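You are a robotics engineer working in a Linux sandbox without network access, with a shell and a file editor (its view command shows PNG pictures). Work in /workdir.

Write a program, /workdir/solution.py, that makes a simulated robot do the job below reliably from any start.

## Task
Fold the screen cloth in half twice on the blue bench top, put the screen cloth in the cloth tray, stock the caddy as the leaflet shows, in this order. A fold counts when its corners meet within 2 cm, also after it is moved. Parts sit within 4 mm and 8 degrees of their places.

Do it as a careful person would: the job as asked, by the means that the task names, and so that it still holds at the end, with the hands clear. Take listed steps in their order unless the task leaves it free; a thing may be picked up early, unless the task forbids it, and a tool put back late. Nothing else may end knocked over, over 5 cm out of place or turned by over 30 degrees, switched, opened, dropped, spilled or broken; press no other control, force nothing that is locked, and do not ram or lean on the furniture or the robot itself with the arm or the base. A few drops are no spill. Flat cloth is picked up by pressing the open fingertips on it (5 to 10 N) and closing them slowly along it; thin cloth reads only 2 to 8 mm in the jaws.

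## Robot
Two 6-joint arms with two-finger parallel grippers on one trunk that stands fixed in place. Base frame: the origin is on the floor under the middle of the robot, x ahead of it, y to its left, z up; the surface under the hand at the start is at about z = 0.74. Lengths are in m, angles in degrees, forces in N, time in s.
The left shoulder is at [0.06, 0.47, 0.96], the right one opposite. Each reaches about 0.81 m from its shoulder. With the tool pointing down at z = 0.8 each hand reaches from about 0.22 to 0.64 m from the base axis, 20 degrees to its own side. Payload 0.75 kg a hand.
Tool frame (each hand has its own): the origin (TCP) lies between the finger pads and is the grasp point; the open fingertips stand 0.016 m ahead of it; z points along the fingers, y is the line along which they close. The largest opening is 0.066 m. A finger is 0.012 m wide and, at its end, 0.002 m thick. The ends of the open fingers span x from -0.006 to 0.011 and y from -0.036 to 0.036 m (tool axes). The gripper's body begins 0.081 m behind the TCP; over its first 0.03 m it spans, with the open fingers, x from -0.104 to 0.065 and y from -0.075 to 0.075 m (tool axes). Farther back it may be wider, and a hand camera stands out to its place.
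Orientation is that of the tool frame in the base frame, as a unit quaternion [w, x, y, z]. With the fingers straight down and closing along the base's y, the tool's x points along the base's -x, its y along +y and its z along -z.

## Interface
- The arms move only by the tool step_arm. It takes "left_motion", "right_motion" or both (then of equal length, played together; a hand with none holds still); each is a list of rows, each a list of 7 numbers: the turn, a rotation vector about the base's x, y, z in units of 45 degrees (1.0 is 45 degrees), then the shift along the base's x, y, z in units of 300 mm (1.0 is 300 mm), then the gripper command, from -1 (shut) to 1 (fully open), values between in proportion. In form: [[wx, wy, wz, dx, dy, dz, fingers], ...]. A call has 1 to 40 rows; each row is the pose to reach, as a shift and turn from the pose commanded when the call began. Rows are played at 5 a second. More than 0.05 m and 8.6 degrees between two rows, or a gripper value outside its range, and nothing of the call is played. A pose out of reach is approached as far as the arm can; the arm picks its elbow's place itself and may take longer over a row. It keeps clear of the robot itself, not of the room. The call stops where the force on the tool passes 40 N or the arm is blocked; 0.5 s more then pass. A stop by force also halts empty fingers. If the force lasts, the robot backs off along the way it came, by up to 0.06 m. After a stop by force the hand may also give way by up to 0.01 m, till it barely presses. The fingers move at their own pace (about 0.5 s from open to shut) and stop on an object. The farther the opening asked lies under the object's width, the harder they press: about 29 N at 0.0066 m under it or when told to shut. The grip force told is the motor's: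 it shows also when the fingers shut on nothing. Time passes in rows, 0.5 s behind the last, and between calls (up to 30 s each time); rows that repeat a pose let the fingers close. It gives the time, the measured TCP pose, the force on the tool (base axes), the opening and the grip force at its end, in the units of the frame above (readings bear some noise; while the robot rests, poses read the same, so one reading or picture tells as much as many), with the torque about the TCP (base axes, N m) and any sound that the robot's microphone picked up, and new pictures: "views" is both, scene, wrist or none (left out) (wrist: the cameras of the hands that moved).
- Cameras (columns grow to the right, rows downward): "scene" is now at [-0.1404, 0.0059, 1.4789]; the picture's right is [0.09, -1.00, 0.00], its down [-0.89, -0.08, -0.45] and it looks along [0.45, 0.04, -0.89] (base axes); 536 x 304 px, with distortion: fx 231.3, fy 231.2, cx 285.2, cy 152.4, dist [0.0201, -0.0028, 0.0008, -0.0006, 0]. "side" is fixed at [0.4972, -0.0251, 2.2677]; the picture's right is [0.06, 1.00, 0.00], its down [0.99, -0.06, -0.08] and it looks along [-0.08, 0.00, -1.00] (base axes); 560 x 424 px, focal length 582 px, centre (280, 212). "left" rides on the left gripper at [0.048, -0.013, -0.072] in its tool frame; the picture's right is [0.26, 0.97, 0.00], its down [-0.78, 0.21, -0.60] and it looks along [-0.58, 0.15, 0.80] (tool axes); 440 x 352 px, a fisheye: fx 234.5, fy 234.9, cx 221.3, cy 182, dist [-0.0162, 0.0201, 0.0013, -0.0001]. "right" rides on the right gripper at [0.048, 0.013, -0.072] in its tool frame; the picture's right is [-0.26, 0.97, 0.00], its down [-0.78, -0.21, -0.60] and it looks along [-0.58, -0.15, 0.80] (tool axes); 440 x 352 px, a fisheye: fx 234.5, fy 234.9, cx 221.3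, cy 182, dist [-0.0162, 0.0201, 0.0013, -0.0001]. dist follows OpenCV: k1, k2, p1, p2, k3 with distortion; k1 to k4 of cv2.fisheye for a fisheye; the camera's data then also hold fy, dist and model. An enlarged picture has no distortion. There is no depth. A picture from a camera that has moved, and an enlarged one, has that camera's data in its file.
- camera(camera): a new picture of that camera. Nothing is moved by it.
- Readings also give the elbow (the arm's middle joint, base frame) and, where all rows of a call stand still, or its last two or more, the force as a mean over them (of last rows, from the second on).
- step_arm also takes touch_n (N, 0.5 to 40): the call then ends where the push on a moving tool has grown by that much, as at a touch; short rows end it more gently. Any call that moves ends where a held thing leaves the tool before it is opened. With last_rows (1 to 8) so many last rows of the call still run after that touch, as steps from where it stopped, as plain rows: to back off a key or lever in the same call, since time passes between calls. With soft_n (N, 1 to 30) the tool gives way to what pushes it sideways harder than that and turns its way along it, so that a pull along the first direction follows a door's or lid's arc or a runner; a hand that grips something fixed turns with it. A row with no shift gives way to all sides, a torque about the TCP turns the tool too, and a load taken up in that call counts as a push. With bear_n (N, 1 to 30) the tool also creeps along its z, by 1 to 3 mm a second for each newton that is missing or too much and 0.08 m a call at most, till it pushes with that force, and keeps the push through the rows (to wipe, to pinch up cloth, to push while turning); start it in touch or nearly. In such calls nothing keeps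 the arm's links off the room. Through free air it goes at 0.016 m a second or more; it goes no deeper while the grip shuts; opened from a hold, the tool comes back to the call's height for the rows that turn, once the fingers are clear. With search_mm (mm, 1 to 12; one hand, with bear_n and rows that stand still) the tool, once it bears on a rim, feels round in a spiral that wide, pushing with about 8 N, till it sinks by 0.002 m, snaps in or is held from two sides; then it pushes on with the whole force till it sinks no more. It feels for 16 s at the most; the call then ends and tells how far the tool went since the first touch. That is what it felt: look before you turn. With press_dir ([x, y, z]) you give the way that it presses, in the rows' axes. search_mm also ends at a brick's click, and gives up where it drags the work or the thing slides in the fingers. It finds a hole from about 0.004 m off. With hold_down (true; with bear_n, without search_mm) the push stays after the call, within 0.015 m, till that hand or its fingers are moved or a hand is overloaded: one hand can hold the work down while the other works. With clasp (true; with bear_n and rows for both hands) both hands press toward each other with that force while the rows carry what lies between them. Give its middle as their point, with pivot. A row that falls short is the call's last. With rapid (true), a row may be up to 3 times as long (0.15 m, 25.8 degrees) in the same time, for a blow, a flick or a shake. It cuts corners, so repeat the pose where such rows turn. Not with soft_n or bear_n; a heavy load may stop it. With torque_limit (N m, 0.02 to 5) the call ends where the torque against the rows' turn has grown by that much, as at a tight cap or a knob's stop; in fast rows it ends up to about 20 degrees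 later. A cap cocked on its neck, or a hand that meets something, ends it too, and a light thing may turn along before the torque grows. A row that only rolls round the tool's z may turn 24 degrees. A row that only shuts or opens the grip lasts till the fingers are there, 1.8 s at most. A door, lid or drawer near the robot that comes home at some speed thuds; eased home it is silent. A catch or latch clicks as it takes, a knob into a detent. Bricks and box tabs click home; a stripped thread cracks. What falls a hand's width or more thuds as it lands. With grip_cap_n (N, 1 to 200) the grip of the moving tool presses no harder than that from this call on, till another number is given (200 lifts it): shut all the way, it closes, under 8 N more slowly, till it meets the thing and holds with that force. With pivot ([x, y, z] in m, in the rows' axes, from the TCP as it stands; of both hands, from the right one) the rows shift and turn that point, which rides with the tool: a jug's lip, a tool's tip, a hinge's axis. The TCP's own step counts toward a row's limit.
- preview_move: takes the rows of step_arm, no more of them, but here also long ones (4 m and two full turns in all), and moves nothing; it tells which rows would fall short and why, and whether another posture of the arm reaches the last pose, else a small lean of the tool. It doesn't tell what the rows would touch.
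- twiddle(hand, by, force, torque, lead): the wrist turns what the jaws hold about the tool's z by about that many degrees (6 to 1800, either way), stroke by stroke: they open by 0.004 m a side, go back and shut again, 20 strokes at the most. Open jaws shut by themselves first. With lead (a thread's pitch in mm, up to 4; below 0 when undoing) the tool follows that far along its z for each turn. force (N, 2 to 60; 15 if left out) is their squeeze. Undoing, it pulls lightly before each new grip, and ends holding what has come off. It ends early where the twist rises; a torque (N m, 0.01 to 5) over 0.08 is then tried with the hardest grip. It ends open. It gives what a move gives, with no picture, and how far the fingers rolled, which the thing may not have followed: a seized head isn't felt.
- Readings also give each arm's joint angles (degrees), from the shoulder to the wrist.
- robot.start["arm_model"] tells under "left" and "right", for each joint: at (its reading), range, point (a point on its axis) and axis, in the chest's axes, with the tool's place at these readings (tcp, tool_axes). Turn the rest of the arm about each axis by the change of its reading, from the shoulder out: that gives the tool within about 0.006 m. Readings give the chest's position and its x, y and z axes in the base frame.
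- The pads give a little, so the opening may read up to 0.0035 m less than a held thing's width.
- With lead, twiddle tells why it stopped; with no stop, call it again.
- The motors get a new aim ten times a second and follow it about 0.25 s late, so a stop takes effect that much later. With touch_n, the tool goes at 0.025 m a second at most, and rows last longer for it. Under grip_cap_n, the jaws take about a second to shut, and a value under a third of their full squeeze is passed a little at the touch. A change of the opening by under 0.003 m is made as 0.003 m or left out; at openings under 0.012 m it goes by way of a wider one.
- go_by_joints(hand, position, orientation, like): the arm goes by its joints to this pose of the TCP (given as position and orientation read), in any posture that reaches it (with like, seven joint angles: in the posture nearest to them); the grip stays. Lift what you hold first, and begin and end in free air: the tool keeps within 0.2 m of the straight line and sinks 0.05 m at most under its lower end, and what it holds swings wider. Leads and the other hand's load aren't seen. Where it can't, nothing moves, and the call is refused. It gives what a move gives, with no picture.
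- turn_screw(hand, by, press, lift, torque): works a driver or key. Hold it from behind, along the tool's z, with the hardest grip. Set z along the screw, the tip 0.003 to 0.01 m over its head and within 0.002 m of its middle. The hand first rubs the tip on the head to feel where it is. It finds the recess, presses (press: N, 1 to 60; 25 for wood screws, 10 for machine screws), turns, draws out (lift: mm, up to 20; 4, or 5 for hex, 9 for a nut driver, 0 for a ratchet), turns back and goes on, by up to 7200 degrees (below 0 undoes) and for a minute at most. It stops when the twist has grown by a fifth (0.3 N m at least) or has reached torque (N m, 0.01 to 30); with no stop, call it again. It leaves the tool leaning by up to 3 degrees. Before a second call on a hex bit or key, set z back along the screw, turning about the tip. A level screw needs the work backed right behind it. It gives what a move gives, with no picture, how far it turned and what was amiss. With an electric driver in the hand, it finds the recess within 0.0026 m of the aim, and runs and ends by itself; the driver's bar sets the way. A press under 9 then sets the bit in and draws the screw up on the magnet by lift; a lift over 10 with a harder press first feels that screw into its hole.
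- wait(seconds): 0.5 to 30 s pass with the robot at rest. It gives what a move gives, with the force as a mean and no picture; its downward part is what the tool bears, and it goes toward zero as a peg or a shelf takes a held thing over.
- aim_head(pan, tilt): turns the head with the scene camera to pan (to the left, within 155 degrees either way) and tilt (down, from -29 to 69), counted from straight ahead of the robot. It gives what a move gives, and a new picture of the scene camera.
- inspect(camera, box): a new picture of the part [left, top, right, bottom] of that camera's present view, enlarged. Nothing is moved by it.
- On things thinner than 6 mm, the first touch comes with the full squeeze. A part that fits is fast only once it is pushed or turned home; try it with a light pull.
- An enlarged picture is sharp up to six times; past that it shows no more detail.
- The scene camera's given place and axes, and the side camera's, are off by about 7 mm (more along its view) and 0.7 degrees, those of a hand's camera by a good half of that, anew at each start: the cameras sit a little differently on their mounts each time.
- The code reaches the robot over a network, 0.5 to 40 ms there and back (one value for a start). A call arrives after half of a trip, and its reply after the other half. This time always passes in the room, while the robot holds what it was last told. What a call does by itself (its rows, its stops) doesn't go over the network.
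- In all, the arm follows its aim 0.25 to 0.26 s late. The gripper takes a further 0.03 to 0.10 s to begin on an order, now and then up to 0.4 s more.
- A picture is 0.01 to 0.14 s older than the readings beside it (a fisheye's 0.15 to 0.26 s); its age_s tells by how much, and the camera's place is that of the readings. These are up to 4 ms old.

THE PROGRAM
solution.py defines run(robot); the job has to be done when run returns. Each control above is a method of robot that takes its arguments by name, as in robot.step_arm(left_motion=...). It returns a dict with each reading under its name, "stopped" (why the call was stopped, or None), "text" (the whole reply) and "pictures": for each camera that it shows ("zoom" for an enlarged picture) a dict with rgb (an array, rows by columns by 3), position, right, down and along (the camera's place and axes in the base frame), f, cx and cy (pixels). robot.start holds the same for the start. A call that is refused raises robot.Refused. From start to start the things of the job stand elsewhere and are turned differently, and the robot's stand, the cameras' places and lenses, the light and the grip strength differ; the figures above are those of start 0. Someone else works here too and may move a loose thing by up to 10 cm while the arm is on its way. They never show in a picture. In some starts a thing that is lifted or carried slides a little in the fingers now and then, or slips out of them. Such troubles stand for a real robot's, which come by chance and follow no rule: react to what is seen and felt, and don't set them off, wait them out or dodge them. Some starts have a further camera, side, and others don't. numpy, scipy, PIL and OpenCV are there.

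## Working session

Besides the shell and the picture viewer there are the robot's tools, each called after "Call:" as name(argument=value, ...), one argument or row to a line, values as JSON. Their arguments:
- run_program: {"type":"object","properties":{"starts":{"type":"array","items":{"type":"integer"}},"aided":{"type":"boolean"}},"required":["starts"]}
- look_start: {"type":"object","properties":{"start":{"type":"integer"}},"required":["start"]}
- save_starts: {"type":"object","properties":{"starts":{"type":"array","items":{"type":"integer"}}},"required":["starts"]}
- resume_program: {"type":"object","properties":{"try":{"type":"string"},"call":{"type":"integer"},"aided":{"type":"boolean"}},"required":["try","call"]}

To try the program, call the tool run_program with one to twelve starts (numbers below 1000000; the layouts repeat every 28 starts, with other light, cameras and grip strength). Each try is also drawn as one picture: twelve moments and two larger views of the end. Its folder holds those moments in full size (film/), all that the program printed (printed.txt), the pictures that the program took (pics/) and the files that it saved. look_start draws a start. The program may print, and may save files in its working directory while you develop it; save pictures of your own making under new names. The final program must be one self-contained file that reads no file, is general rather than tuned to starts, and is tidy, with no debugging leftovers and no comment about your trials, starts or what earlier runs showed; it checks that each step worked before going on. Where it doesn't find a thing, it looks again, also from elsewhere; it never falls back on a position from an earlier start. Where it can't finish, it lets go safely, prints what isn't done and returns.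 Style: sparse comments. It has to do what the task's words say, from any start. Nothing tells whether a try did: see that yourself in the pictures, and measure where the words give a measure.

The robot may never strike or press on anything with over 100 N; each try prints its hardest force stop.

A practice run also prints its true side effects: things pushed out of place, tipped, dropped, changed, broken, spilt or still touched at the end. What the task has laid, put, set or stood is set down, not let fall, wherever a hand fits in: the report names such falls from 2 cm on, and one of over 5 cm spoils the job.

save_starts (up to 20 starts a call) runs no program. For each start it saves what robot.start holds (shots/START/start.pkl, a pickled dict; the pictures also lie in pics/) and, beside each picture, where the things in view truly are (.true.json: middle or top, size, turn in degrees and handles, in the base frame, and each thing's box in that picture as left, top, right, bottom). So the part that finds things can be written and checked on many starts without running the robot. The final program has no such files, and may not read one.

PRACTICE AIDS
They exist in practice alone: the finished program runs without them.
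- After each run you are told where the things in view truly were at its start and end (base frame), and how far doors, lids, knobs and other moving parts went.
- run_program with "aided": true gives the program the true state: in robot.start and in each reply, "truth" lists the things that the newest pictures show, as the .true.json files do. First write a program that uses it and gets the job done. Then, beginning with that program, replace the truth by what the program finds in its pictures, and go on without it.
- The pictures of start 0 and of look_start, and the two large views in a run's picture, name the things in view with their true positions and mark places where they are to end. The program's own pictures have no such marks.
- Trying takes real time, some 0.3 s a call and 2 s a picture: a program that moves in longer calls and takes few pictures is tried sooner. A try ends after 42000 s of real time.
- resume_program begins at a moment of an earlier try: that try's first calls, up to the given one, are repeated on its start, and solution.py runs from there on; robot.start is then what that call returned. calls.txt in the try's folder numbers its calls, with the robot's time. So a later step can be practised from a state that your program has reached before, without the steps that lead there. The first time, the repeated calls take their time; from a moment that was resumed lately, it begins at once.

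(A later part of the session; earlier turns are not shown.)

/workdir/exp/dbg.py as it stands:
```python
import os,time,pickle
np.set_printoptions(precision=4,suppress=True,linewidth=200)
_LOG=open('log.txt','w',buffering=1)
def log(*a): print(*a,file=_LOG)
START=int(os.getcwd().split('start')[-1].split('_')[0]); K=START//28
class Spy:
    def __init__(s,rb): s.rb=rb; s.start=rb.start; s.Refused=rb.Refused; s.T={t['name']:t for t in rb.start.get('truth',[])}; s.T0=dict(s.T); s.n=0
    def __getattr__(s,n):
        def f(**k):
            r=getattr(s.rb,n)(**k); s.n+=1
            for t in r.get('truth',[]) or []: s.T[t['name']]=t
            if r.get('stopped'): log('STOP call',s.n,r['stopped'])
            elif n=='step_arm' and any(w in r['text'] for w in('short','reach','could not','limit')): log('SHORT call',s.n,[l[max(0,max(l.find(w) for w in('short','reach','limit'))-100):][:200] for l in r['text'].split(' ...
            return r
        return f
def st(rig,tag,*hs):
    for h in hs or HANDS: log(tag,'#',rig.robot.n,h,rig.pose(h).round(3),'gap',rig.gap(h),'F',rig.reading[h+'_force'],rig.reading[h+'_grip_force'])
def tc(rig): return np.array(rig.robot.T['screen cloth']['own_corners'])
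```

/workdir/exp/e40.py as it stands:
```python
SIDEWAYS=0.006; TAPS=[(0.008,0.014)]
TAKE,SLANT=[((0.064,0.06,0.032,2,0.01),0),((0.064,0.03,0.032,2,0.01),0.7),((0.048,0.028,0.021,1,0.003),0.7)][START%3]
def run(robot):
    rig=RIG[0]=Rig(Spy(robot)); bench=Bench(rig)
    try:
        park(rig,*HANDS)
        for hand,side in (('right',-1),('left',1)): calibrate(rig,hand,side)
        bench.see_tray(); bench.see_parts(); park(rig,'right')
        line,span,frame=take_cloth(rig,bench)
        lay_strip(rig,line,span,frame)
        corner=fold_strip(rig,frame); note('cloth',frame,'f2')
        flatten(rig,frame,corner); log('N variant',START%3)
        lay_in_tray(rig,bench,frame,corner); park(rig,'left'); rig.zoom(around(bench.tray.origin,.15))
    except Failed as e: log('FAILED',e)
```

```bash
cd /workdir && wc -l src/*.py exp/e40.py exp/h1.py exp/dbg.py && cat src/a_base.py src/b_rig.py
```

```text
  170 src/a_base.py
  290 src/b_rig.py
   53 src/c_room.py
  120 src/c_see.py
  231 src/c_things.py
  149 src/d_bench.py
  159 src/e_parts.py
  302 src/f_cloth.py
   14 exp/e40.py
   36 exp/h1.py
   19 exp/dbg.py
 1543 total
"""Fold the screen cloth twice, lay it in its tray and stock the cleaning caddy."""
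import cv2
import numpy as np
from scipy.ndimage import gaussian_filter1d
from scipy.optimize import least_squares
from scipy.spatial import cKDTree
from scipy.spatial.transform import Rotation

HANDS = ("left", "right")
BENCH = 0.74
CLOTH_Z = BENCH + 0.001
CLOTH_SIDE = 0.30
TIP = 0.016
PAD_X = 0.003
FULL_GAP = 0.066
STIFFNESS = 1300
UP = np.array([0.0, 0.0, 1.0])


class Failed(Exception):
    pass


def norm(v):
    return np.linalg.norm(v, axis=-1)


def unit(v):
    v = np.asarray(v, float)
    return v / (norm(v)[..., None] + 1e-12)


def left_of(v):
    return np.stack([-v[..., 1], v[..., 0]], -1)


def cross2(a, b):
    return a[..., 0] * b[..., 1] - a[..., 1] * b[..., 0]


def bearing(v):
    return np.degrees(np.arctan2(v[..., 1], v[..., 0]))


def toward(degrees):
    return np.stack([np.cos(np.radians(degrees)), np.sin(np.radians(degrees))], -1)


def wrap(degrees):
    return (degrees + 180) % 360 - 180


def at(xy, z):
    xy = np.asarray(xy, float)[..., :2]
    return np.concatenate([xy, np.broadcast_to(z, xy.shape[:-1])[..., None]], -1)


def turn(v):
    return cv2.Rodrigues(np.asarray(v, float))[0]


def turn_of(R):
    return Rotation.from_matrix(R).as_rotvec()


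def axes(pose):
    """A pose is x, y, z, heading of the tool's -x, tilt of the fingers toward it, roll."""
    h, t, r = np.radians(pose[3:6])
    return turn([0, 0, h]) @ turn([0, -t, 0]) @ turn([r, 0, 0]) @ np.diag([-1.0, 1.0, -1.0])


def pose_of(p, R):
    h, t, r = Rotation.from_matrix(R @ np.diag([-1.0, 1.0, -1.0])).as_euler("ZYX", degrees=True)
    return np.array([*p, h, -t, r])


def raised(pose, by):
    return np.asarray(pose, float) + [0, 0, by, 0, 0, 0]


def rigid_fit(a, b):
    """Angle in degrees and shift that lay the plane points a on b."""
    a0, b0 = a - a.mean(0), b - b.mean(0)
    angle = np.degrees(np.arctan2(cross2(a0, b0).sum(), (a0 * b0).sum()))
    return angle, b.mean(0) - spun(a.mean(0), angle)


def spun(xy, degrees):
    xy, way = np.asarray(xy), toward(degrees)
    return xy[..., :1] * way + xy[..., 1:] * left_of(way)


class View:
    """A picture with its lens; p and R are the camera's calibrated place and axes."""

    def __init__(self, picture, owner):
        self.owner = owner
        self.rgb = np.asarray(picture["rgb"], np.float32)
        self.f = np.array([picture["f"], picture.get("fy", picture["f"])])
        self.centre = np.array([picture["cx"], picture["cy"]])
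        self.lens, self.dist = picture.get("model"), picture.get("dist")
        R = Rotation.from_matrix(np.array([picture[k] for k in ("right", "down", "along")]).T).as_matrix()
        self.given = self.p, self.R = np.array(picture["position"], float), R
        self.size = np.array(self.rgb.shape[1::-1])
        self.likeness = {}

    def bend(self, d):
        x, y, z = d[..., 0], d[..., 1], d[..., 2]
        if self.lens == "fisheye":
            r = np.hypot(x, y) + 1e-12
            t = np.arctan2(r, z)
            return d[..., :2] * (t * np.polyval([*self.dist[::-1], 1], t * t) / r)[..., None]
        z = np.maximum(z, 1e-3)
        a, b = x / z, y / z
        if self.dist is None:
            return np.stack([a, b], -1)
        k1, k2, p1, p2, k3 = self.dist
        r2 = np.minimum(a * a + b * b, 4)
        m = 1 + r2 * (k1 + r2 * (k2 + r2 * k3))
        return np.stack([a * m + 2 * p1 * a * b + p2 * (r2 + 2 * a * a),
                         b * m + 2 * p2 * a * b + p1 * (r2 + 2 * b * b)], -1)

    def pixel(self, points):
        return self.centre + self.f * self.bend((np.asarray(points) - self.p) @ self.R)

    def rays(self, pixels):
        want = (np.asarray(pixels, float) - self.centre) / self.f
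        guess = want.copy()
        for _ in range(8):
            if self.lens == "fisheye":
                t = norm(guess)[..., None] + 1e-12
                d = np.concatenate([guess / t * np.sin(t), np.cos(t)], -1)
            else:
                d = at(guess, 1.0)
            guess += want - self.bend(d)
        return unit(d)

    def ground(self, pixels, z):
        return meet_level(self.p, self.R, self.rays(pixels), z)

    def shows(self, pixels, margin=2):
        return ((pixels >= margin) & (pixels < self.size - 1 - margin)).all(-1)


def meet_level(p, R, rays, z):
    d = rays @ R.T
    return p[:2] + d[..., :2] * ((z - p[2]) / np.minimum(d[..., 2], -1e-3))[..., None]


def sample(image, pixels, outside=0.0):
    flat = np.asarray(pixels, np.float32).reshape(-1, 2)
    n = len(flat)
    grid = np.concatenate([flat, np.zeros((1024 - n % 1024, 2), np.float32)]).reshape(-1, 1024, 2)
    out = cv2.remap(image, grid, None, cv2.INTER_LINEAR, borderValue=(outside,) * 4)
    return out.reshape((-1,) + image.shape[2:])[:n].reshape(pixels.shape[:-1] + image.shape[2:])


def blur(image, sigma):
    return cv2.GaussianBlur(np.asarray(image, np.float32), (0, 0), sigma)


def disc(radius):
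    return cv2.getStructuringElement(cv2.MORPH_ELLIPSE, (2 * radius + 1,) * 2)


def grown(mask, radius):
    change = cv2.dilate if radius > 0 else cv2.erode
    return change(mask.astype(np.uint8), disc(abs(radius))) > 0


class Arm:
    JOINTS = [0, 1, 3, 4, 5, 6]
    REACH = 0.592
    SAG = np.radians([0, -3.0, -1.27, -2.0, -0.95, 0])
    STICK = np.radians([[0.18, 0.33, 0.21, 0.16, 0.23, 0.21], [0, 1.82, 0.84, 0, 0, 0]])

    def __init__(self, start, hand):
        model, chest = start["arm_model"][hand], np.array(start["chest position"])
        self.home = np.radians(model["at"])[self.JOINTS]
        self.range = np.radians(model["range"])[self.JOINTS]
        self.points = np.array(model["point"])[self.JOINTS] + chest
        self.dirs = unit(np.array(model["axis"])[self.JOINTS])
        self.tcp = np.array(model["tcp"]) + chest
        self.tool = Rotation.from_matrix(np.array(model["tool_axes"]).T).as_matrix()
        self.shoulder = self.points[1]
        self.hand_length = norm(self.tcp - self.points[4])
        self.aim, self.doubt = None, 0.0
        self.order = float(np.clip(start[hand + "_finger_gap"], 0, FULL_GAP))

    def chain(self, q):
        R, t, points, dirs = np.eye(3), np.zeros(3), [], []
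        for point, axis, angle in zip(self.points, self.dirs, q - self.home):
            points.append(R @ point + t)
            dirs.append(R @ axis)
            Q = turn(dirs[-1] * angle)
            R, t = Q @ R, Q @ (t - points[-1]) + points[-1]
        return R @ self.tcp + t, R @ self.tool, np.array(points), np.array(dirs)

    def forward(self, q):
        return self.chain(q)[:2]

    def inverse(self, p, R, q, reach=REACH + 0.012):
        wrist = p - R[:, 2] * self.hand_length - self.shoulder
        p = p - unit(wrist) * max(0.0, norm(wrist) - reach)
        for _ in range(40):
            here, now, points, dirs = self.chain(q)
            miss = np.r_[p - here, turn_of(R @ now.T)]
            if np.abs(miss).max() < 2e-5:
                break
            J = np.c_[np.cross(dirs, here - points), dirs].T
            step = np.linalg.solve(J.T @ J + 1e-6 * np.eye(6), J.T @ miss)
            q = q + step / max(1.0, np.abs(step).max() / 0.3)
        return q

    def band(self, q):
        """A joint rests while its aim leads it by its sag, give or take its friction; both grow with the lever."""
        tcp, _, points, dirs = self.chain(q)
        lever = (np.cross(UP, np.array([tcp, points[4], points[4], tcp, tcp, tcp]) - points) * dirs).sum(1)
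        return self.SAG * lever, self.STICK[0] + self.STICK[1] * np.abs(lever)

    def aimed(self, q):
        return self.inverse(*self.aim, q)

    def guess_aim(self, q, sagged):
        self.aim, self.doubt = self.forward(q + sagged * self.band(q)[0]), 4.0

    def learn_aim(self, q, expected):
        """Corrects the reckoned aim by how far the joints are from where they should have come to rest."""
        limit = np.radians(0.4 + self.doubt)
        gain = self.doubt / (self.doubt + 1)
        self.aim = self.forward(self.aimed(q) + gain * np.clip(q - expected, -limit, limit))
        self.doubt = gain + 0.03

    def stretch(self, pose):
        return norm(pose[:3] - axes(pose)[:, 2] * self.hand_length - self.shoulder)

    def outward(self, xy):
        return bearing(np.asarray(xy)[..., :2] - self.shoulder[:2])

    def unwound(self, pose):
        """The same pose, its heading counted the way that the wrist can roll to it."""
        pose = np.array(pose, float)
        out = self.outward(pose)
        pose[3] = out + wrap(pose[3] - out)
        return pose


class Calibration:
    """Errors of the scene camera, the joints and the hand cameras, fitted to all that was seen."""
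    SPAN = {"scene": slice(0, 6), "left": slice(6, 21), "right": slice(21, 36)}
    HAND_SPREAD = np.r_[[0.005] * 3, np.radians([0.4] * 3 + [1.5, 1, 1, 3, 3, 2]), [0.008] * 3]
    SPREAD = np.r_[[0.009] * 3, np.radians([0.7] * 3), HAND_SPREAD, HAND_SPREAD]

    def __init__(self, arms):
        self.arms, self.x, self.terms = arms, np.zeros(36), []

    def joint_error(self, hand, x=None):
        x = (self.x if x is None else x)[self.SPAN[hand]]
        arm = self.arms[hand]
        return x[6:12], x[12:] + arm.tcp - arm.forward(arm.home + x[6:12])[0]

    def carried(self, hand, q, p, R, x=None):
        """Where something truly is that the readings at joints q put at p, R."""
        offset, shift = self.joint_error(hand, x)
        (a, A), (b, B) = self.arms[hand].forward(q), self.arms[hand].forward(q + offset)
        return B @ A.T @ (p - a) + b + shift, B @ A.T @ R

    def mounted(self, view, x):
        (p, R), error = view.given, x[self.SPAN[view.owner]]
        return p + R @ error[:3], R @ turn(error[3:6])

    def camera(self, view, x):
        p, R = self.mounted(view, x)
        return (p, R) if view.owner == "scene" else self.carried(view.owner, view.q, p, R, x)

    def place(self, view):
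        view.p, view.R = self.camera(view, self.x)
        if view.owner != "scene":
            view.tool = self.carried(view.owner, view.q, *view.read_tool)
        return view

    def add_tips(self, view, tips, pixels):
        p, R = view.read_tool
        points, rays = p + tips @ R.T, view.rays(pixels)

        def miss(x):
            c, C = self.mounted(view, x)
            return np.cross(unit((points - c) @ C), rays)[:, :2].ravel() / 0.004
        self.terms.append(((view.owner,), miss))

    def add_shared(self, view, pixels, scene, scene_pixels, z, spread, across=None):
        """Points on a level that both views show; with across, only that direction is known."""
        rays, scene_rays = view.rays(pixels), scene.rays(scene_pixels)

        def miss(x):
            d = meet_level(*self.camera(view, x), rays, z) - meet_level(*self.camera(scene, x), scene_rays, z)
            return (d.ravel() if across is None else (d * across).sum(1)) / spread
        self.terms.append(((view.owner, "scene"), miss))

    def add_pattern(self, view, pixels, pattern, z, spread):
        rays = view.rays(pixels)

        def miss(x):
            seen = meet_level(*self.camera(view, x), rays, z)
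            angle, shift = rigid_fit(pattern, seen)
            return (spun(pattern, angle) + shift - seen).ravel() / spread
        self.terms.append(((view.owner,), miss))

    def add_touch(self, hand, q, tip, z):
        self.terms.append(((hand,), lambda x: (self.carried(hand, q, tip, np.eye(3), x)[0][2:] - z) / 0.0015))

    def solve(self, rounds=4):
        for _ in range(rounds):
            H, g = np.eye(36), self.x / self.SPREAD
            for owners, miss in self.terms:
                r = miss(self.x)
                J = np.zeros((len(r), 36))
                for i in np.concatenate([np.arange(36)[self.SPAN[o]] for o in owners]):
                    x = self.x.copy()
                    x[i] += 1e-3 * self.SPREAD[i]
                    J[:, i] = (miss(x) - r) / 1e-3
                w = 1 / (1 + (r / 1.5) ** 2)
                H, g = H + J.T @ (J * w[:, None]), g + J.T @ (r * w)
            self.x = self.x - np.linalg.solve(H, g) * self.SPREAD


class Rig:
    """The robot in calibrated poses, with the sag and friction of its joints made up for."""

    def __init__(self, robot):
        self.robot, self.reading = robot, dict(robot.start)
        self.arms = {hand: Arm(robot.start, hand) for hand in HANDS}
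        self.calibration = Calibration(self.arms)
        self.whole, self.head = View(robot.start["pictures"]["scene"], "scene"), None
        for hand, arm in self.arms.items():
            arm.guess_aim(self.joints(hand), 0.8)

    def take(self, reply):
        self.reading.update(reply)
        return reply

    def read_tool(self, hand):
        w, x, y, z = self.reading[hand + "_orientation"]
        return np.array(self.reading[hand + "_position"]), Rotation.from_quat([x, y, z, w]).as_matrix()

    def joints(self, hand):
        rough = np.radians(self.reading[hand + "_joint angles"])[Arm.JOINTS]
        return self.arms[hand].inverse(*self.read_tool(hand), rough)

    def pose(self, hand):
        true = self.calibration.carried(hand, self.joints(hand), *self.read_tool(hand))
        return self.arms[hand].unwound(pose_of(*true))

    def gap(self, hand):
        return self.reading[hand + "_finger_gap"]

    def aim_head(self, pan, tilt):
        if self.head != (pan, tilt):
            self.head = pan, tilt
            self.whole = View(self.take(self.robot.aim_head(pan=pan, tilt=tilt))["pictures"]["scene"], "scene")

    def scene(self):
        self.whole = View(self.robot.camera(camera="scene")["pictures"]["scene"], "scene")
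        return self.calibration.place(self.whole)

    def zoom(self, points):
        """An enlarged scene picture that holds these points."""
        pixels = self.calibration.place(self.whole).pixel(np.reshape(points, (-1, 3)))
        size = self.whole.size
        half = size / 2 * np.clip(((np.ptp(pixels, axis=0) + 6) / size).max(), 1 / 6, 1)
        middle = np.clip((pixels.min(0) + pixels.max(0)) / 2, half, size - half)
        box = [int(v) for v in np.r_[middle - half, middle + half]]
        return self.calibration.place(View(self.robot.inspect(camera="scene", box=box)["pictures"]["zoom"], "scene"))

    def wrist(self, hand, box=None):
        if box is None:
            view = View(self.robot.camera(camera=hand)["pictures"][hand], hand)
        else:
            view = View(self.robot.inspect(camera=hand, box=[int(v) for v in box])["pictures"]["zoom"], hand)
        view.q, view.read_tool, view.gap = self.joints(hand), self.read_tool(hand), self.gap(hand)
        return self.calibration.place(view)

    def send(self, steps, **options):
        """Plays rows of turn (radians), shift and opening, keeping track of the aims; False if they were cut short."""
        motions = {hand + "_motion": np.c_[rows[:, :3] / (np.pi / 4), rows[:, 3:6] / 0.3,
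                                           np.clip(2 * rows[:, 6] / FULL_GAP - 1, -1, 1)].tolist() for hand, rows in steps.items()}
        reply = self.take(self.robot.step_arm(**motions, **options))
        short = "approached as far as" in reply["text"]
        for hand, arm in self.arms.items():
            if hand in steps:
                last = steps[hand][-1]
                arm.aim, arm.order = (arm.aim[0] + last[3:6], turn(last[:3]) @ arm.aim[1]), last[6]
            if reply["stopped"] or short and hand in steps:
                arm.guess_aim(self.joints(hand), 0 if reply["stopped"] else 1)
        return not (reply["stopped"] or short)

    def move(self, paths, gaps=None, pace=0.03, rest=1, **options):
        """Leads each hand through its poses, all in step; False if the way was cut short."""
        paths = {h: np.array([self.pose(h)] + [self.arms[h].unwound(p) for p in np.reshape(path, (-1, 6))])
                 for h, path in paths.items()}
        spans = np.max([[norm(np.diff(p[:, :3], axis=0)), norm(np.diff(p[:, 3:], axis=0)) * 0.005] for p in paths.values()], axis=0)
        counts = (np.maximum(spans[0] / pace, spans[1] / 0.0275)).astype(int) + 1
        marks = np.concatenate([k + np.linspace(0, 1, n + 1)[1:] for k, n in enumerate(counts)])
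        ease = [0.45, 0.13] if spans[:, -1].max() / counts[-1] > 0.009 else []
        marks = np.r_[marks[:-1], marks[-1] - np.array(ease + [0] * (rest + 1)) / counts[-1]]
        for hand, gap in (gaps or {}).items():
            self.arms[hand].order = gap
        for part in np.array_split(marks, (len(marks) + 39) // 40):
            steps, expected = {}, {}
            for hand, path in paths.items():
                poses = np.array([np.interp(part, np.arange(len(path)), column) for column in path.T]).T
                steps[hand], expected[hand] = self.rows(hand, poses)
            if not self.send(steps, **options):
                return False
        for hand, q in expected.items():
            self.arms[hand].learn_aim(self.joints(hand), q)
        return True

    def rows(self, hand, poses):
        """Rows that bring the hand to these poses, and the joint angles that they should end in."""
        arm, q, rows = self.arms[hand], self.joints(hand), []
        offset, shift = self.calibration.joint_error(hand)
        sag, friction = arm.band(q)
        lead, expected, step = arm.aimed(q) - q - sag, q, np.zeros(6)
        for pose in poses:
            q_next = arm.inverse(pose[:3] - shift, axes(pose), q + offset, Arm.REACH + 0.003) - offset
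            sag, friction = arm.band(q_next)
            lead, q = np.clip(lead + 30 * (q_next - q), -friction, friction), q_next
            expected = np.clip(expected, q + lead - friction, q + lead + friction)
            p, R = arm.forward(q + sag + lead)
            change = np.r_[turn_of(R @ arm.aim[1].T @ turn(step[:3]).T), p - arm.aim[0] - step[3:]]
            change /= max(1.0, norm(change[:3]) / np.radians(8.4), norm(change[3:]) / 0.049)
            step = np.r_[turn_of(turn(change[:3]) @ turn(step[:3])), step[3:] + change[3:]]
            rows.append([*step, arm.order])
        return np.array(rows), expected

    def push(self, steps, **options):
        """Plain rows of turn (degrees), shift and opening, which keep whatever the hand bears on."""
        return self.send({hand: np.reshape(rows, (-1, 7)) * np.r_[[np.pi / 180] * 3, [1] * 4] for hand, rows in steps.items()}, **options)

    def press(self, goals, force):
        """Lowers hands that are on their way down till they bear on what lies under them; True if all do."""
        free = {hand: np.clip(self.reading[hand + "_force"][2], 2, 7) for hand in goals}
        for _ in range(12):
            steps = {}
            for hand, goal in goals.items():
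                pose, load = self.pose(hand), self.reading[hand + "_force"][2] - free[hand]
                if load < force - 1.5:
                    fall = max(0, pose[2] - goal[2]) * (load < 2) + (force - load) / STIFFNESS * 0.8
                    level = np.degrees(turn_of(axes(goal) @ axes(pose).T)) * [0.5, 0.5, 0]
                    steps[hand] = [*np.clip(level, -0.5, 0.5), 0, 0, -min(fall, 0.006), self.arms[hand].order]
            if not steps or not self.push(steps):
                return not steps
        return False

    def grip(self, gaps, rows=1, rest=0, **options):
        steps = {hand: np.r_[np.linspace(self.arms[hand].order, gap, rows + 1)[1:], [gap] * rest] for hand, gap in gaps.items()}
        return self.send({hand: np.c_[np.zeros((len(step), 6)), step] for hand, step in steps.items()}, **options)
```

```bash
cd /workdir && cat src/f_cloth.py exp/e40.py exp/h1.py exp/dbg.py
```

```text
HALF = CLOTH_SIDE / 2
EASY_REACH = 0.582
SPAN = CLOTH_SIDE - 0.036
LAYING = np.array([[0.112, 0.175], [0.106, 0.150], [0.08, 0.125], [-0.005, 0.068], [-0.045, 0.036], [-0.06, 0.03]])
U, V = np.eye(2)


def tip_of(pose):
    return pose[:3] + axes(pose) @ [PAD_X, 0, TIP]


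def incline(pose):
    return np.degrees(np.arccos(-axes(pose)[2, 2]))


def fingers_at(arm, xy, z, heading, tilt=0.0, lean=0.0, level=0.0):
    """The pose with the fingertips at a point, z over the bench; lean tips the wrist leftward.

    For more reach it is tilted by up to level degrees more, then inclined toward the shoulder.
    """
    inward = -toward(arm.outward(xy))
    way = -np.sign(inward @ toward(heading))
    for more in np.arange(0, 60, 1.5):
        R = axes([0, 0, 0, heading, tilt + way * min(more, level), 0])
        R = turn(at(left_of(inward) * np.radians(max(0, more - level)), 0)) @ turn(at(toward(heading) * -np.radians(lean), 0)) @ R
        tcp = at(xy, BENCH + z + 0.005 * abs(R[2, 0])) - R @ [PAD_X, 0, TIP]
        if norm(tcp - R[:, 2] * arm.hand_length - arm.shoulder) < EASY_REACH:
            break
    return pose_of(tcp, R)


def hanging(rig, frame, t, z, span=SPAN):
    """Both hands at the ends of the cloth's middle line, which runs along u."""
    return {hand: fingers_at(rig.arms[hand], frame.xy(side * span / 2, t), z, frame.angle + 90 + 90 * side,
                             level=45 if z < 0.04 and frame.angle > 45 else 18 * (side > 0)) for hand, side in zip(HANDS, (1, -1))}


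def closed_corner(rig, frame, s, t, z):
    return fingers_at(rig.arms["right"], frame.xy(s, t), z, frame.angle, lean=-26)


def open_corner(rig, frame, s, t, z, lean=0.0):
    return fingers_at(rig.arms["left"], frame.xy(s, t), z, frame.angle - 90, 22, lean, 18)


def across(rig, frame, s, t, z, lean=0.0):
    return fingers_at(rig.arms["left"], frame.xy(s, t), z, frame.angle - 90, 4, lean, 35)


def together(rig, stations, gaps=None, **options):
    return rig.move({hand: [station[hand] for station in stations] for hand in stations[0]}, gaps, **options)


def drawn_back(frame):
    """How far the strip is drawn toward the robot before it is turned over."""
    return np.clip(frame.xy(-0.132, -0.06)[0] - 0.245, 0, 0.09)


def strip_work(rig, frame):
    """The hands' poses in making a strip and folding it: hand, opening, the incline that does no harm, poses."""
    lays, back = [hanging(rig, frame, t, z) for t, z in LAYING[[1, -1]]], drawn_back(frame)
    return (("left", 0.04, 30, [lay["left"] for lay in lays]), ("right", 0.01, 36, [lay["right"] for lay in lays]),
            ("right", 0.02, 36, [closed_corner(rig, frame, s, -0.06, z) for s, z in ((-0.132, 0.014), (0.05 - back, 0.06), (0.1 - back, 0.02))]),
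            ("left", 0.044, 26, [open_corner(rig, frame, s, 0.045, 0) for s in (-0.133, 0.12 - back)]),
            ("left", FULL_GAP, 10, [across(rig, frame, 0.12 - back, 0.01, 0)]))


def strip_points(frame, open_edge=0.075):
    return at(frame.xy(*block([-HALF, -0.08, 0], [HALF, open_edge, 0], 0.02)[:, :2].T), CLOTH_Z)


def strip_merit(rig, frame, solids, edge):
    """The least clearance of cloth and hands, less a toll for long reaches."""
    outline = strip_points(frame)
    room = [clearance(outline, solids) + 0.012, outline[:, 0].min() - edge + 0.015]
    if min(room) < 0.005:
        return min(room) - 1
    toll, work = 0.3 * max(0, -clearance(strip_points(frame, LAYING[1, 0]), solids)), strip_work(rig, frame)
    for hand, gap, harmless, poses in work:
        room.append(clearance(swept(hand, poses, gap), solids))
        toll += max(0, max(map(incline, poses)) - harmless) ** 2 * 3e-5 + max(0, max(map(rig.arms[hand].stretch, poses)) - EASY_REACH)
    return min(*room, 0.02) - toll - 4e-5 * work[0][3][-1][5] ** 2


def plan_strip(rig, near, solids, edge):
    def merit(place):
        return strip_merit(rig, Frame(place[:2], place[2]), solids, edge)
    places = block([0.4, near[1] - 0.06, 0], [0.49, near[1] + 0.09, 0], 0.03)
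    found = [max((place + [0, 0, angle] for place in places), key=merit) for angle in (0, 15)]
    for step in (0.015, 0.008, 0.004):
        changes = block([-1] * 3, [1] * 3, 1) * [step, step, 400 * step]
        found = [max(place + changes, key=merit) for place in found]
    best = max(found, key=merit)
    return Frame(best[:2], best[2]), merit(best)


def middle_line(corners):
    """The line to fold along, u pointing to the left, and its length."""
    left, right = corners[:2].mean(0), corners[2:].mean(0)
    return Frame((left + right) / 2 - 0.003 * left_of(unit(left - right)), bearing(left - right)), norm(left - right)


def make_room(rig, bench, corners):
    """Plans where the strip will lie, and sets aside the parts that stand in the way."""
    line, length = middle_line(corners)
    pinch = swept("right", [hanging(rig, line, 0, z, length - 0.036)["right"] for z in (0, 0.03, 0.06)], 0.04)
    blocking = [part for part, xy in bench.parts.items() if clearance(pinch, part.solids(xy)) < 0.009]
    frame, merit = plan_strip(rig, line.origin, bench.solids(blocking), bench.edge)
    if merit < 0.004:
        frame, merit = plan_strip(rig, line.origin, bench.solids(PARTS), bench.edge)
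    needed = np.vstack([pinch, strip_points(frame)] + [swept(hand, poses, gap) for hand, gap, _, poses in strip_work(rig, frame)])
    blocking = [part for part, xy in bench.parts.items() if clearance(needed, part.solids(xy)) < 0.004 or part in blocking]
    note("plan", frame.origin * 1000, frame.angle, merit * 1000, [part.name for part in blocking])
    for part in blocking:
        set_aside(rig, bench, part, np.vstack([needed, at(line.xy(*block([-HALF, -HALF, 0], [HALF, HALF, 0])[:, :2].T), CLOTH_Z)]))
    return frame, bool(blocking)


def rim_in(view, frame, ground=blue):
    points, normals = rim_on_bench(view, *cloth_rim(view, ground))
    return frame.local(points), spun(normals, -frame.angle)


def edge_near(rim, place, out, width=0.025):
    """How far the rim that faces the way out lies beyond a place; None if it is not seen."""
    points, normals = rim
    beyond, aside = (points - place) @ out, cross2(points - place, np.array(out))
    good = (normals @ out > 0.75) & (np.abs(aside) < width) & (np.abs(beyond) < 0.05)
    return np.median(beyond[good]) if good.sum() > 5 else None


def corner_near(rim, place, along):
    """The open corner near a place, at the end of the cloth that faces the way along; None if it is not seen."""
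    corner = np.array(place, float)
    for _ in range(2):
        end, side = edge_near(rim, corner - 0.022 * V, along, 0.018), edge_near(rim, corner - 0.025 * along, V, 0.02)
        corner += (end or 0) * along + (side or 0) * V
    return None if end is None or side is None else corner


def touch_down(rig, poses, gap, force):
    go(rig, {hand: [raised(pose, 0.028), raised(pose, 0.008)] for hand, pose in poses.items()}, dict.fromkeys(poses, gap), pace=0.008)
    return rig.press(poses, force)


def pinch_line(rig, line, length, gap=0.04, force=8, slack=0.01):
    """Pinches the cloth near both ends of a line and lifts it a little; gives the span to carry it by."""
    poses, empty = hanging(rig, line, 0, 0.001, length - 0.036), HANDS
    for _ in range(4):
        touch_down(rig, {hand: poses[hand] for hand in empty}, gap, force)
        for hand in empty:
            for rows in (6, 1, 1):
                rig.press({hand: poses[hand]}, force if rows > 1 else force - 3)
                if rig.grip({hand: 0.0}, rows=rows, rest=2, grip_cap_n=20):
                    break
        note("pinch", [rig.gap(hand) for hand in HANDS], *[(rig.pose(hand) - poses[hand]) * [1000, 1000, 1000, 1, 1, 1] for hand in HANDS])
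        if min(map(rig.gap, HANDS)) > 0.001:
            span = norm(tip_of(rig.pose("left")) - tip_of(rig.pose("right"))) - slack
            together(rig, [hanging(rig, line, 0, z, span + less) for z, less in ((0.005, 0.4 * slack), (0.012, 0), (0.025, 0))], pace=0.008)
            if min(map(rig.gap, HANDS)) > 0.001:
                return span
            together(rig, [hanging(rig, line, 0, 0.005, span + slack)], pace=0.008)
        empty = [hand for hand in HANDS if rig.gap(hand) <= 0.001]
        go(rig, {hand: raised(poses[hand], 0.02) for hand in empty}, dict.fromkeys(empty, gap), pace=0.008, grip_cap_n=200)
    raise Failed("the cloth could not be pinched")


def take_cloth(rig, bench):
    """Gets hold of the spread cloth by its middle line; gives that line, the span and the place for the strip."""
    for _ in range(5):
        scene = see_cloth(rig)
        frame, changed = make_room(rig, bench, corners_in(rig, scene))
        if changed:
            park(rig, "right")
            continue
        line, length = middle_line(corners_in(rig, scene))
        together(rig, [hanging(rig, line, 0, 0.16, CLOTH_SIDE)], dict.fromkeys(HANDS, 0.04), rest=2)
        if not has_moved(rig, scene, rig.zoom(around(line.origin, 0.25))):
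            for hand in HANDS:
                match_rim(rig, rig.wrist(hand), scene)
            line, length = middle_line(corners_in(rig, scene))
            together(rig, [hanging(rig, line, 0, z, length - 0.036) for z in (0.12, 0.035)], pace=0.02)
            if not has_moved(rig, scene, rig.zoom(around(line.origin, 0.25))):
                return line, pinch_line(rig, line, length), frame
        park(rig, *HANDS)
        bench.see_tray()
        bench.see_parts()
        park(rig, "right")
    raise Failed("the cloth does not stay in its place")


def lay_strip(rig, line, span, frame):
    """Lets the cloth hang in half, turns it and lays it down; the right hand keeps its hold."""
    top, over = LAYING[0, 1], Frame(frame.xy(0, LAYING[0, 0]), frame.angle)
    together(rig, [hanging(rig, line, 0, z, span) for z in (0.045, 0.1, top)], pace=0.015)
    together(rig, [hanging(rig, between(line, over, k), 0, top, span) for k in np.linspace(0.125, 1, 8)], pace=0.02, rest=6)
    stations = [hanging(rig, frame, t, z, span) for t, z in LAYING[1:]]
    t, z = LAYING[-1]
    stations[-1]["right"] = closed_corner(rig, frame, -span / 2, t, z)
    together(rig, stations, pace=0.012)
    note("laid", [rig.gap(hand) for hand in HANDS])
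    rig.grip({"left": 0.03}, rows=2, rest=1, grip_cap_n=200)
    rig.move({"left": raised(rig.pose("left"), 0.04), "right": closed_corner(rig, frame, -span / 2 - 0.004, t - 0.004, 0.013)}, pace=0.008)
    go(rig, {"left": [hanging(rig, frame, 0.12, 0.15, 0.2)["left"], open_corner(rig, frame, -0.07, 0.17, 0.16)]})


def close_by(rig, way, gap, shift, roll=0.0, lead=0.0):
    """Closes the left hand while it moves along way, so that its rear finger pushes the cloth's edge."""
    steps = []
    for part in np.r_[np.linspace(0.1, 1, 10), 1, 1]:
        tip = at(-left_of(way), 0) * roll * part
        steps.append([*tip, *(at(way * (shift * part + lead * min(1, 3 * part)), 0) + np.cross(np.radians(tip), TIP * UP)), gap * (1 - part)])
    if not rig.push({"left": steps}, grip_cap_n=20):
        rig.grip({"left": 0.0}, rest=2)


def straddle(rig, frame, posture, edge, t, out, gap, lean, force):
    """Sets the left hand down with one finger on the cloth and the other just beyond its end, which faces out along u."""
    s = edge + out * (0.005 - gap / 2)
    for _ in range(3):
        touch_down(rig, {"left": posture(rig, frame, s, t, 0.002, out * lean)}, gap, force)
        rig.grip({"left": gap}, rest=1)
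        pose = rig.pose("left")
        finger = frame.local(pose[:3] + axes(pose) @ [0.008, -out * rig.gap("left") / 2, TIP])
        beyond = edge_near(rim_in(rig.wrist("left"), frame), finger, out * U, 0.02)
        note("land", (finger - [edge, t]) * 1000, beyond and beyond * 1000, (tip_of(pose)[2] - BENCH) * 1000, pose[5])
        if beyond is None or -0.011 < beyond < 0.0005:
            break
        s += out * (beyond + 0.005)
        rig.move({"left": raised(pose, 0.025)}, pace=0.012)


def fold_strip(rig, frame):
    """Takes the strip's near end by both corners and lays it on the far end; gives the packet's open corner."""
    rim = rim_in(rig.zoom(around(frame.origin, 0.2)), frame)
    near, far = (corner_near(rim, [way * HALF, 0.07], way * U) for way in (-1, 1))
    note("cloth", frame, "f1", near, far, [edge_near(rim, [s, -0.075], -V, 0.03) for s in (-0.05, 0.11)])
    if near is None or far is None:
        raise Failed("the folded strip is not to be seen")
    gap, held = 0.044, frame.local(tip_of(rig.pose("right")))
    go(rig, {"left": open_corner(rig, frame, near[0] + 0.015, near[1] - 0.005, 0.05)}, {"left": gap}, rest=2)
    seen = corner_near(rim_in(rig.wrist("left"), frame), near, -U)
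    near = near if seen is None else seen
    note("near", near * 1000)
    t = near[1] - 0.024
    straddle(rig, frame, open_corner, near[0], t, -1, gap, 2.5, 6)
    close_by(rig, frame.u, gap, 0.019)
    ahead, back = frame.local(tip_of(rig.pose("left")))[0] - held[0], drawn_back(frame)

    def both(s, z, ahead, aside=0.0):
        return {"left": open_corner(rig, frame, s + ahead, t + aside, z), "right": closed_corner(rig, frame, s, held[1] + 0.004 + aside, z)}
    together(rig, [both(held[0] + 0.005, 0.03, ahead), both(held[0] - back + 0.02, 0.06, ahead)], pace=0.01, rest=2)
    note("cloth", frame, "take", rig.gap("left") * 1000, back * 1000)
    far[0] -= max(0, back - 0.012)
    aside = far[1] - near[1]
    together(rig, [both(far[0] - s, z, ahead, aside * share) for s, z, share in ((0.22, 0.08, 0.3), (0.16, 0.088, 0.6), (0.115, 0.072, 0.9))],
             pace=0.012, rest=2)
    seen = corner_near(rim_in(rig.wrist("left"), frame), far, U)
    note("cloth", frame, "far", far, seen)
    far = far if seen is None else seen
    aside, end = far[1] - near[1] - SIDEWAYS, far[0] - 0.052
    together(rig, [both(end - s, z, 0.012, aside) for s, z in ((0.045, 0.062), (0.015, 0.034), (0, 0.015))], pace=0.012)
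    rig.move({"left": both(end, 0.012, 0.015, aside)["left"]}, pace=0.004)
    for s, z, more, pace in ((0.008, 0.012, 0.022, 0.004), (0.03, 0.012, 0.02, 0.006), (0.034, 0.055, 0.02, 0.015)):
        together(rig, [both(end + s, z, more, aside)], {"left": 0.03, "right": 0.024}, pace=pace, grip_cap_n=200)
    go(rig, {"right": [closed_corner(rig, frame, end - 0.02, held[1] - 0.03, 0.13), PARK["right"]]})
    return far


def flatten(rig, frame, corner, z=0.0):
    """Presses down the corners that curl up."""
    for s, t in TAPS:
        pose = across(rig, frame, corner[0] - s, corner[1] - t, z + 0.006)
        go(rig, {"left": raised(pose, 0.04)}, {"left": 0.0})
        touch_down(rig, {"left": pose}, 0.0, 3)
        go(rig, {"left": raised(pose, 0.04)}, pace=0.015)
        note("cloth", frame, "tap")


def lay_in_tray(rig, bench, frame, corner):
    """Gathers the packet's four layers at their open end and draws it into the tray."""
    gap, inset, shift, roll, lead = TAKE
    t = corner[1] - inset
    go(rig, {"left": across(rig, frame, corner[0] - 0.025, t, 0.06)}, {"left": gap}, rest=2)
    end = corner[0] + (edge_near(rim_in(rig.wrist("left"), frame), [corner[0], t], U, 0.015) or 0)
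    straddle(rig, frame, across, end, t, 1, gap, 3, 5)
    close_by(rig, -frame.u, gap, shift, roll, lead)
    packet = Frame(frame.xy(*corner - 0.074), frame.angle)
    hold = packet.local(tip_of(rig.pose("left")))
    goal, way = Frame(bench.tray.origin, bench.tray.angle + 90), unit(hold * [1, SLANT])
    rig.push({"left": [[0, 0, 0, 0, 0, z, 0] for z in (0.004, 0.008, 0.012, 0.012)]})
    note("hold", hold * 1000, rig.gap("left") * 1000)
    stations = ((packet, 0.01, 0.04), (between(packet, goal, 0.3), 0, 0.075), (goal, -0.1, 0.075), (goal, -0.03, 0.045), (goal, 0, 0.021))
    rig.move({"left": [across(rig, where, *hold + way * by, z) for where, by, z in stations]}, pace=0.012)
    note("cloth", goal, "down", rig.gap("left") * 1000)
    rig.grip({"left": 0.03}, rows=4, rest=2, grip_cap_n=200)
    go(rig, {"left": raised(rig.pose("left"), 0.06)}, pace=0.015, rest=2)
    seen = corner_near(rim_in(rig.wrist("left"), goal, pale), [0.074, 0.074], U)
    note("cloth", goal, "tray", seen)
    flatten(rig, goal, np.array([0.074, 0.074]) if seen is None else seen, 0.004)
SIDEWAYS=0.006; TAPS=[(0.008,0.014)]
TAKE,SLANT=[((0.064,0.06,0.032,2,0.01),0),((0.064,0.03,0.032,2,0.01),0.7),((0.048,0.028,0.021,1,0.003),0.7)][START%3]
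def run(robot):
    rig=RIG[0]=Rig(Spy(robot)); bench=Bench(rig)
    try:
        park(rig,*HANDS)
        for hand,side in (('right',-1),('left',1)): calibrate(rig,hand,side)
        bench.see_tray(); bench.see_parts(); park(rig,'right')
        line,span,frame=take_cloth(rig,bench)
        lay_strip(rig,line,span,frame)
        corner=fold_strip(rig,frame); note('cloth',frame,'f2')
        flatten(rig,frame,corner); log('N variant',START%3)
        lay_in_tray(rig,bench,frame,corner); park(rig,'left'); rig.zoom(around(bench.tray.origin,.15))
    except Failed as e: log('FAILED',e)
RIG=[None]; KEEP={}; NK=[0]
def keep(tag,v,**k):
    cv2.imwrite('s_%s.png'%tag,v.rgb[...,::-1].astype(np.uint8)); d=dict(v.__dict__); d['rgb']=v.rgb.astype(np.uint8); d['likeness']={}
    pickle.dump(dict(view=d,truth=dict(RIG[0].robot.T),**k),open('k_%s.pkl'%tag,'wb'))
_w=Rig.wrist; _z=Rig.zoom
def _wr(self,h,box=None):
    v=_w(self,h,box); keep('%03d%s'%(self.robot.n,h[0]),v); return v
def _zo(self,p):
    v=_z(self,p); keep('%03dz'%self.robot.n,v); return v
Rig.wrist=_wr; Rig.zoom=_zo
mm=lambda a:' '.join('(%s)'%' '.join('%.0f'%(1000*v) for v in r) for r in a)
SC=[None]
def world(rig):
    """truth -> calibrated frame, by the spread cloth"""
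    v,T=SC[0]; C=corners_in(rig,v); C=np.array([C[norm(C-t).argmin()] for t in T]); ang,sh=rigid_fit(T,C)
    return lambda xy: spun(np.array(xy)[...,:2],ang)+sh
_sc=see_cloth
def see_cloth(rig):
    v=_sc(rig)
    if rig.robot.T['screen cloth']['lies_open']>0.95 or SC[0] is None: SC[0]=v,tc(rig)[:,:2]
    return v
def fmt(a): return ' '.join('%.1f'%x if isinstance(x,float) else str(np.round(x,1)) if isinstance(x,np.ndarray) else str(x) for x in a)
def true_off(rig,p):
    t=rig.robot.T[p.name]; C=rig.robot.T['cleaning caddy']; return 'true %s z%.0f t%d'%(((t['centre'][:2]-spun(p.hole,C['yaw'])-C['centre'][:2])*1000).round(1),(t['foot_top_z'][0]-CADDY_TOP)*1000,t['tilt'])
def note(tag,*a):
    rig=RIG[0]; T=rig.robot.T; n='#%d'%rig.robot.n
    if tag=='tray': t=a[0].tray; log('N tray',n,t and ((t.origin-world(rig)(T['cloth tray inside']['top']))*1000).round(),a[0].edge)
    elif tag=='parts':
        to=world(rig); log('N parts',n,'caddy %.2f'%a[1],((a[0].caddy[:2]-to(T['cleaning caddy']['centre']))*1000).round(),' '.join('%.2f/%.0f'%(e,1000*norm(xy-to(T[p.name]['centre']))) for p,(xy,e) in a[2].items()))
    elif tag=='cloth':
        f=a[0]; rig.zoom(around(f.xy(0.0),0.2)); t=T['screen cloth']; Q=tc(rig)[[3,0,1,2]]; L=np.c_[f.local(world(rig)(Q)),Q[:,2]-0.741]
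        ex=[(np.array([np.nan if y is None else y for y in x])*1000) if isinstance(x,(list,np.ndarray)) else x for x in a[2:]]
        if a[1] in('f1','take','far'): txt=mm([L[1]-L[0],L[2]-L[3]])+' c3,c2 '+mm(L[[0,3],:2])
        else: txt=mm(L[1:]-L[0])+' max %.0f top %.0f c3 '%(1000*norm(Q[:,None]-Q).max(),t['top_z']*1000-740)+mm(L[:1])
        log('C',a[1],n,txt,fmt(ex))
    else: log('N',tag,n,fmt(a))
import os,time,pickle
np.set_printoptions(precision=4,suppress=True,linewidth=200)
_LOG=open('log.txt','w',buffering=1)
def log(*a): print(*a,file=_LOG)
START=int(os.getcwd().split('start')[-1].split('_')[0]); K=START//28
class Spy:
    def __init__(s,rb): s.rb=rb; s.start=rb.start; s.Refused=rb.Refused; s.T={t['name']:t for t in rb.start.get('truth',[])}; s.T0=dict(s.T); s.n=0
    def __getattr__(s,n):
        def f(**k):
            r=getattr(s.rb,n)(**k); s.n+=1
            for t in r.get('truth',[]) or []: s.T[t['name']]=t
            if r.get('stopped'): log('STOP call',s.n,r['stopped'])
            elif n=='step_arm' and any(w in r['text'] for w in('short','reach','could not','limit')): log('SHORT call',s.n,[l[max(0,max(l.find(w) for w in('short','reach','limit'))-100):][:200] for l in r['text'].split('\n') if any(w in l for w in('short','reach','could not','limit'))][0][-200:])
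            return r
        return f
def st(rig,tag,*hs):
    for h in hs or HANDS: log(tag,'#',rig.robot.n,h,rig.pose(h).round(3),'gap',rig.gap(h),'F',rig.reading[h+'_force'],rig.reading[h+'_grip_force'])
def tc(rig): return np.array(rig.robot.T['screen cloth']['own_corners'])
```

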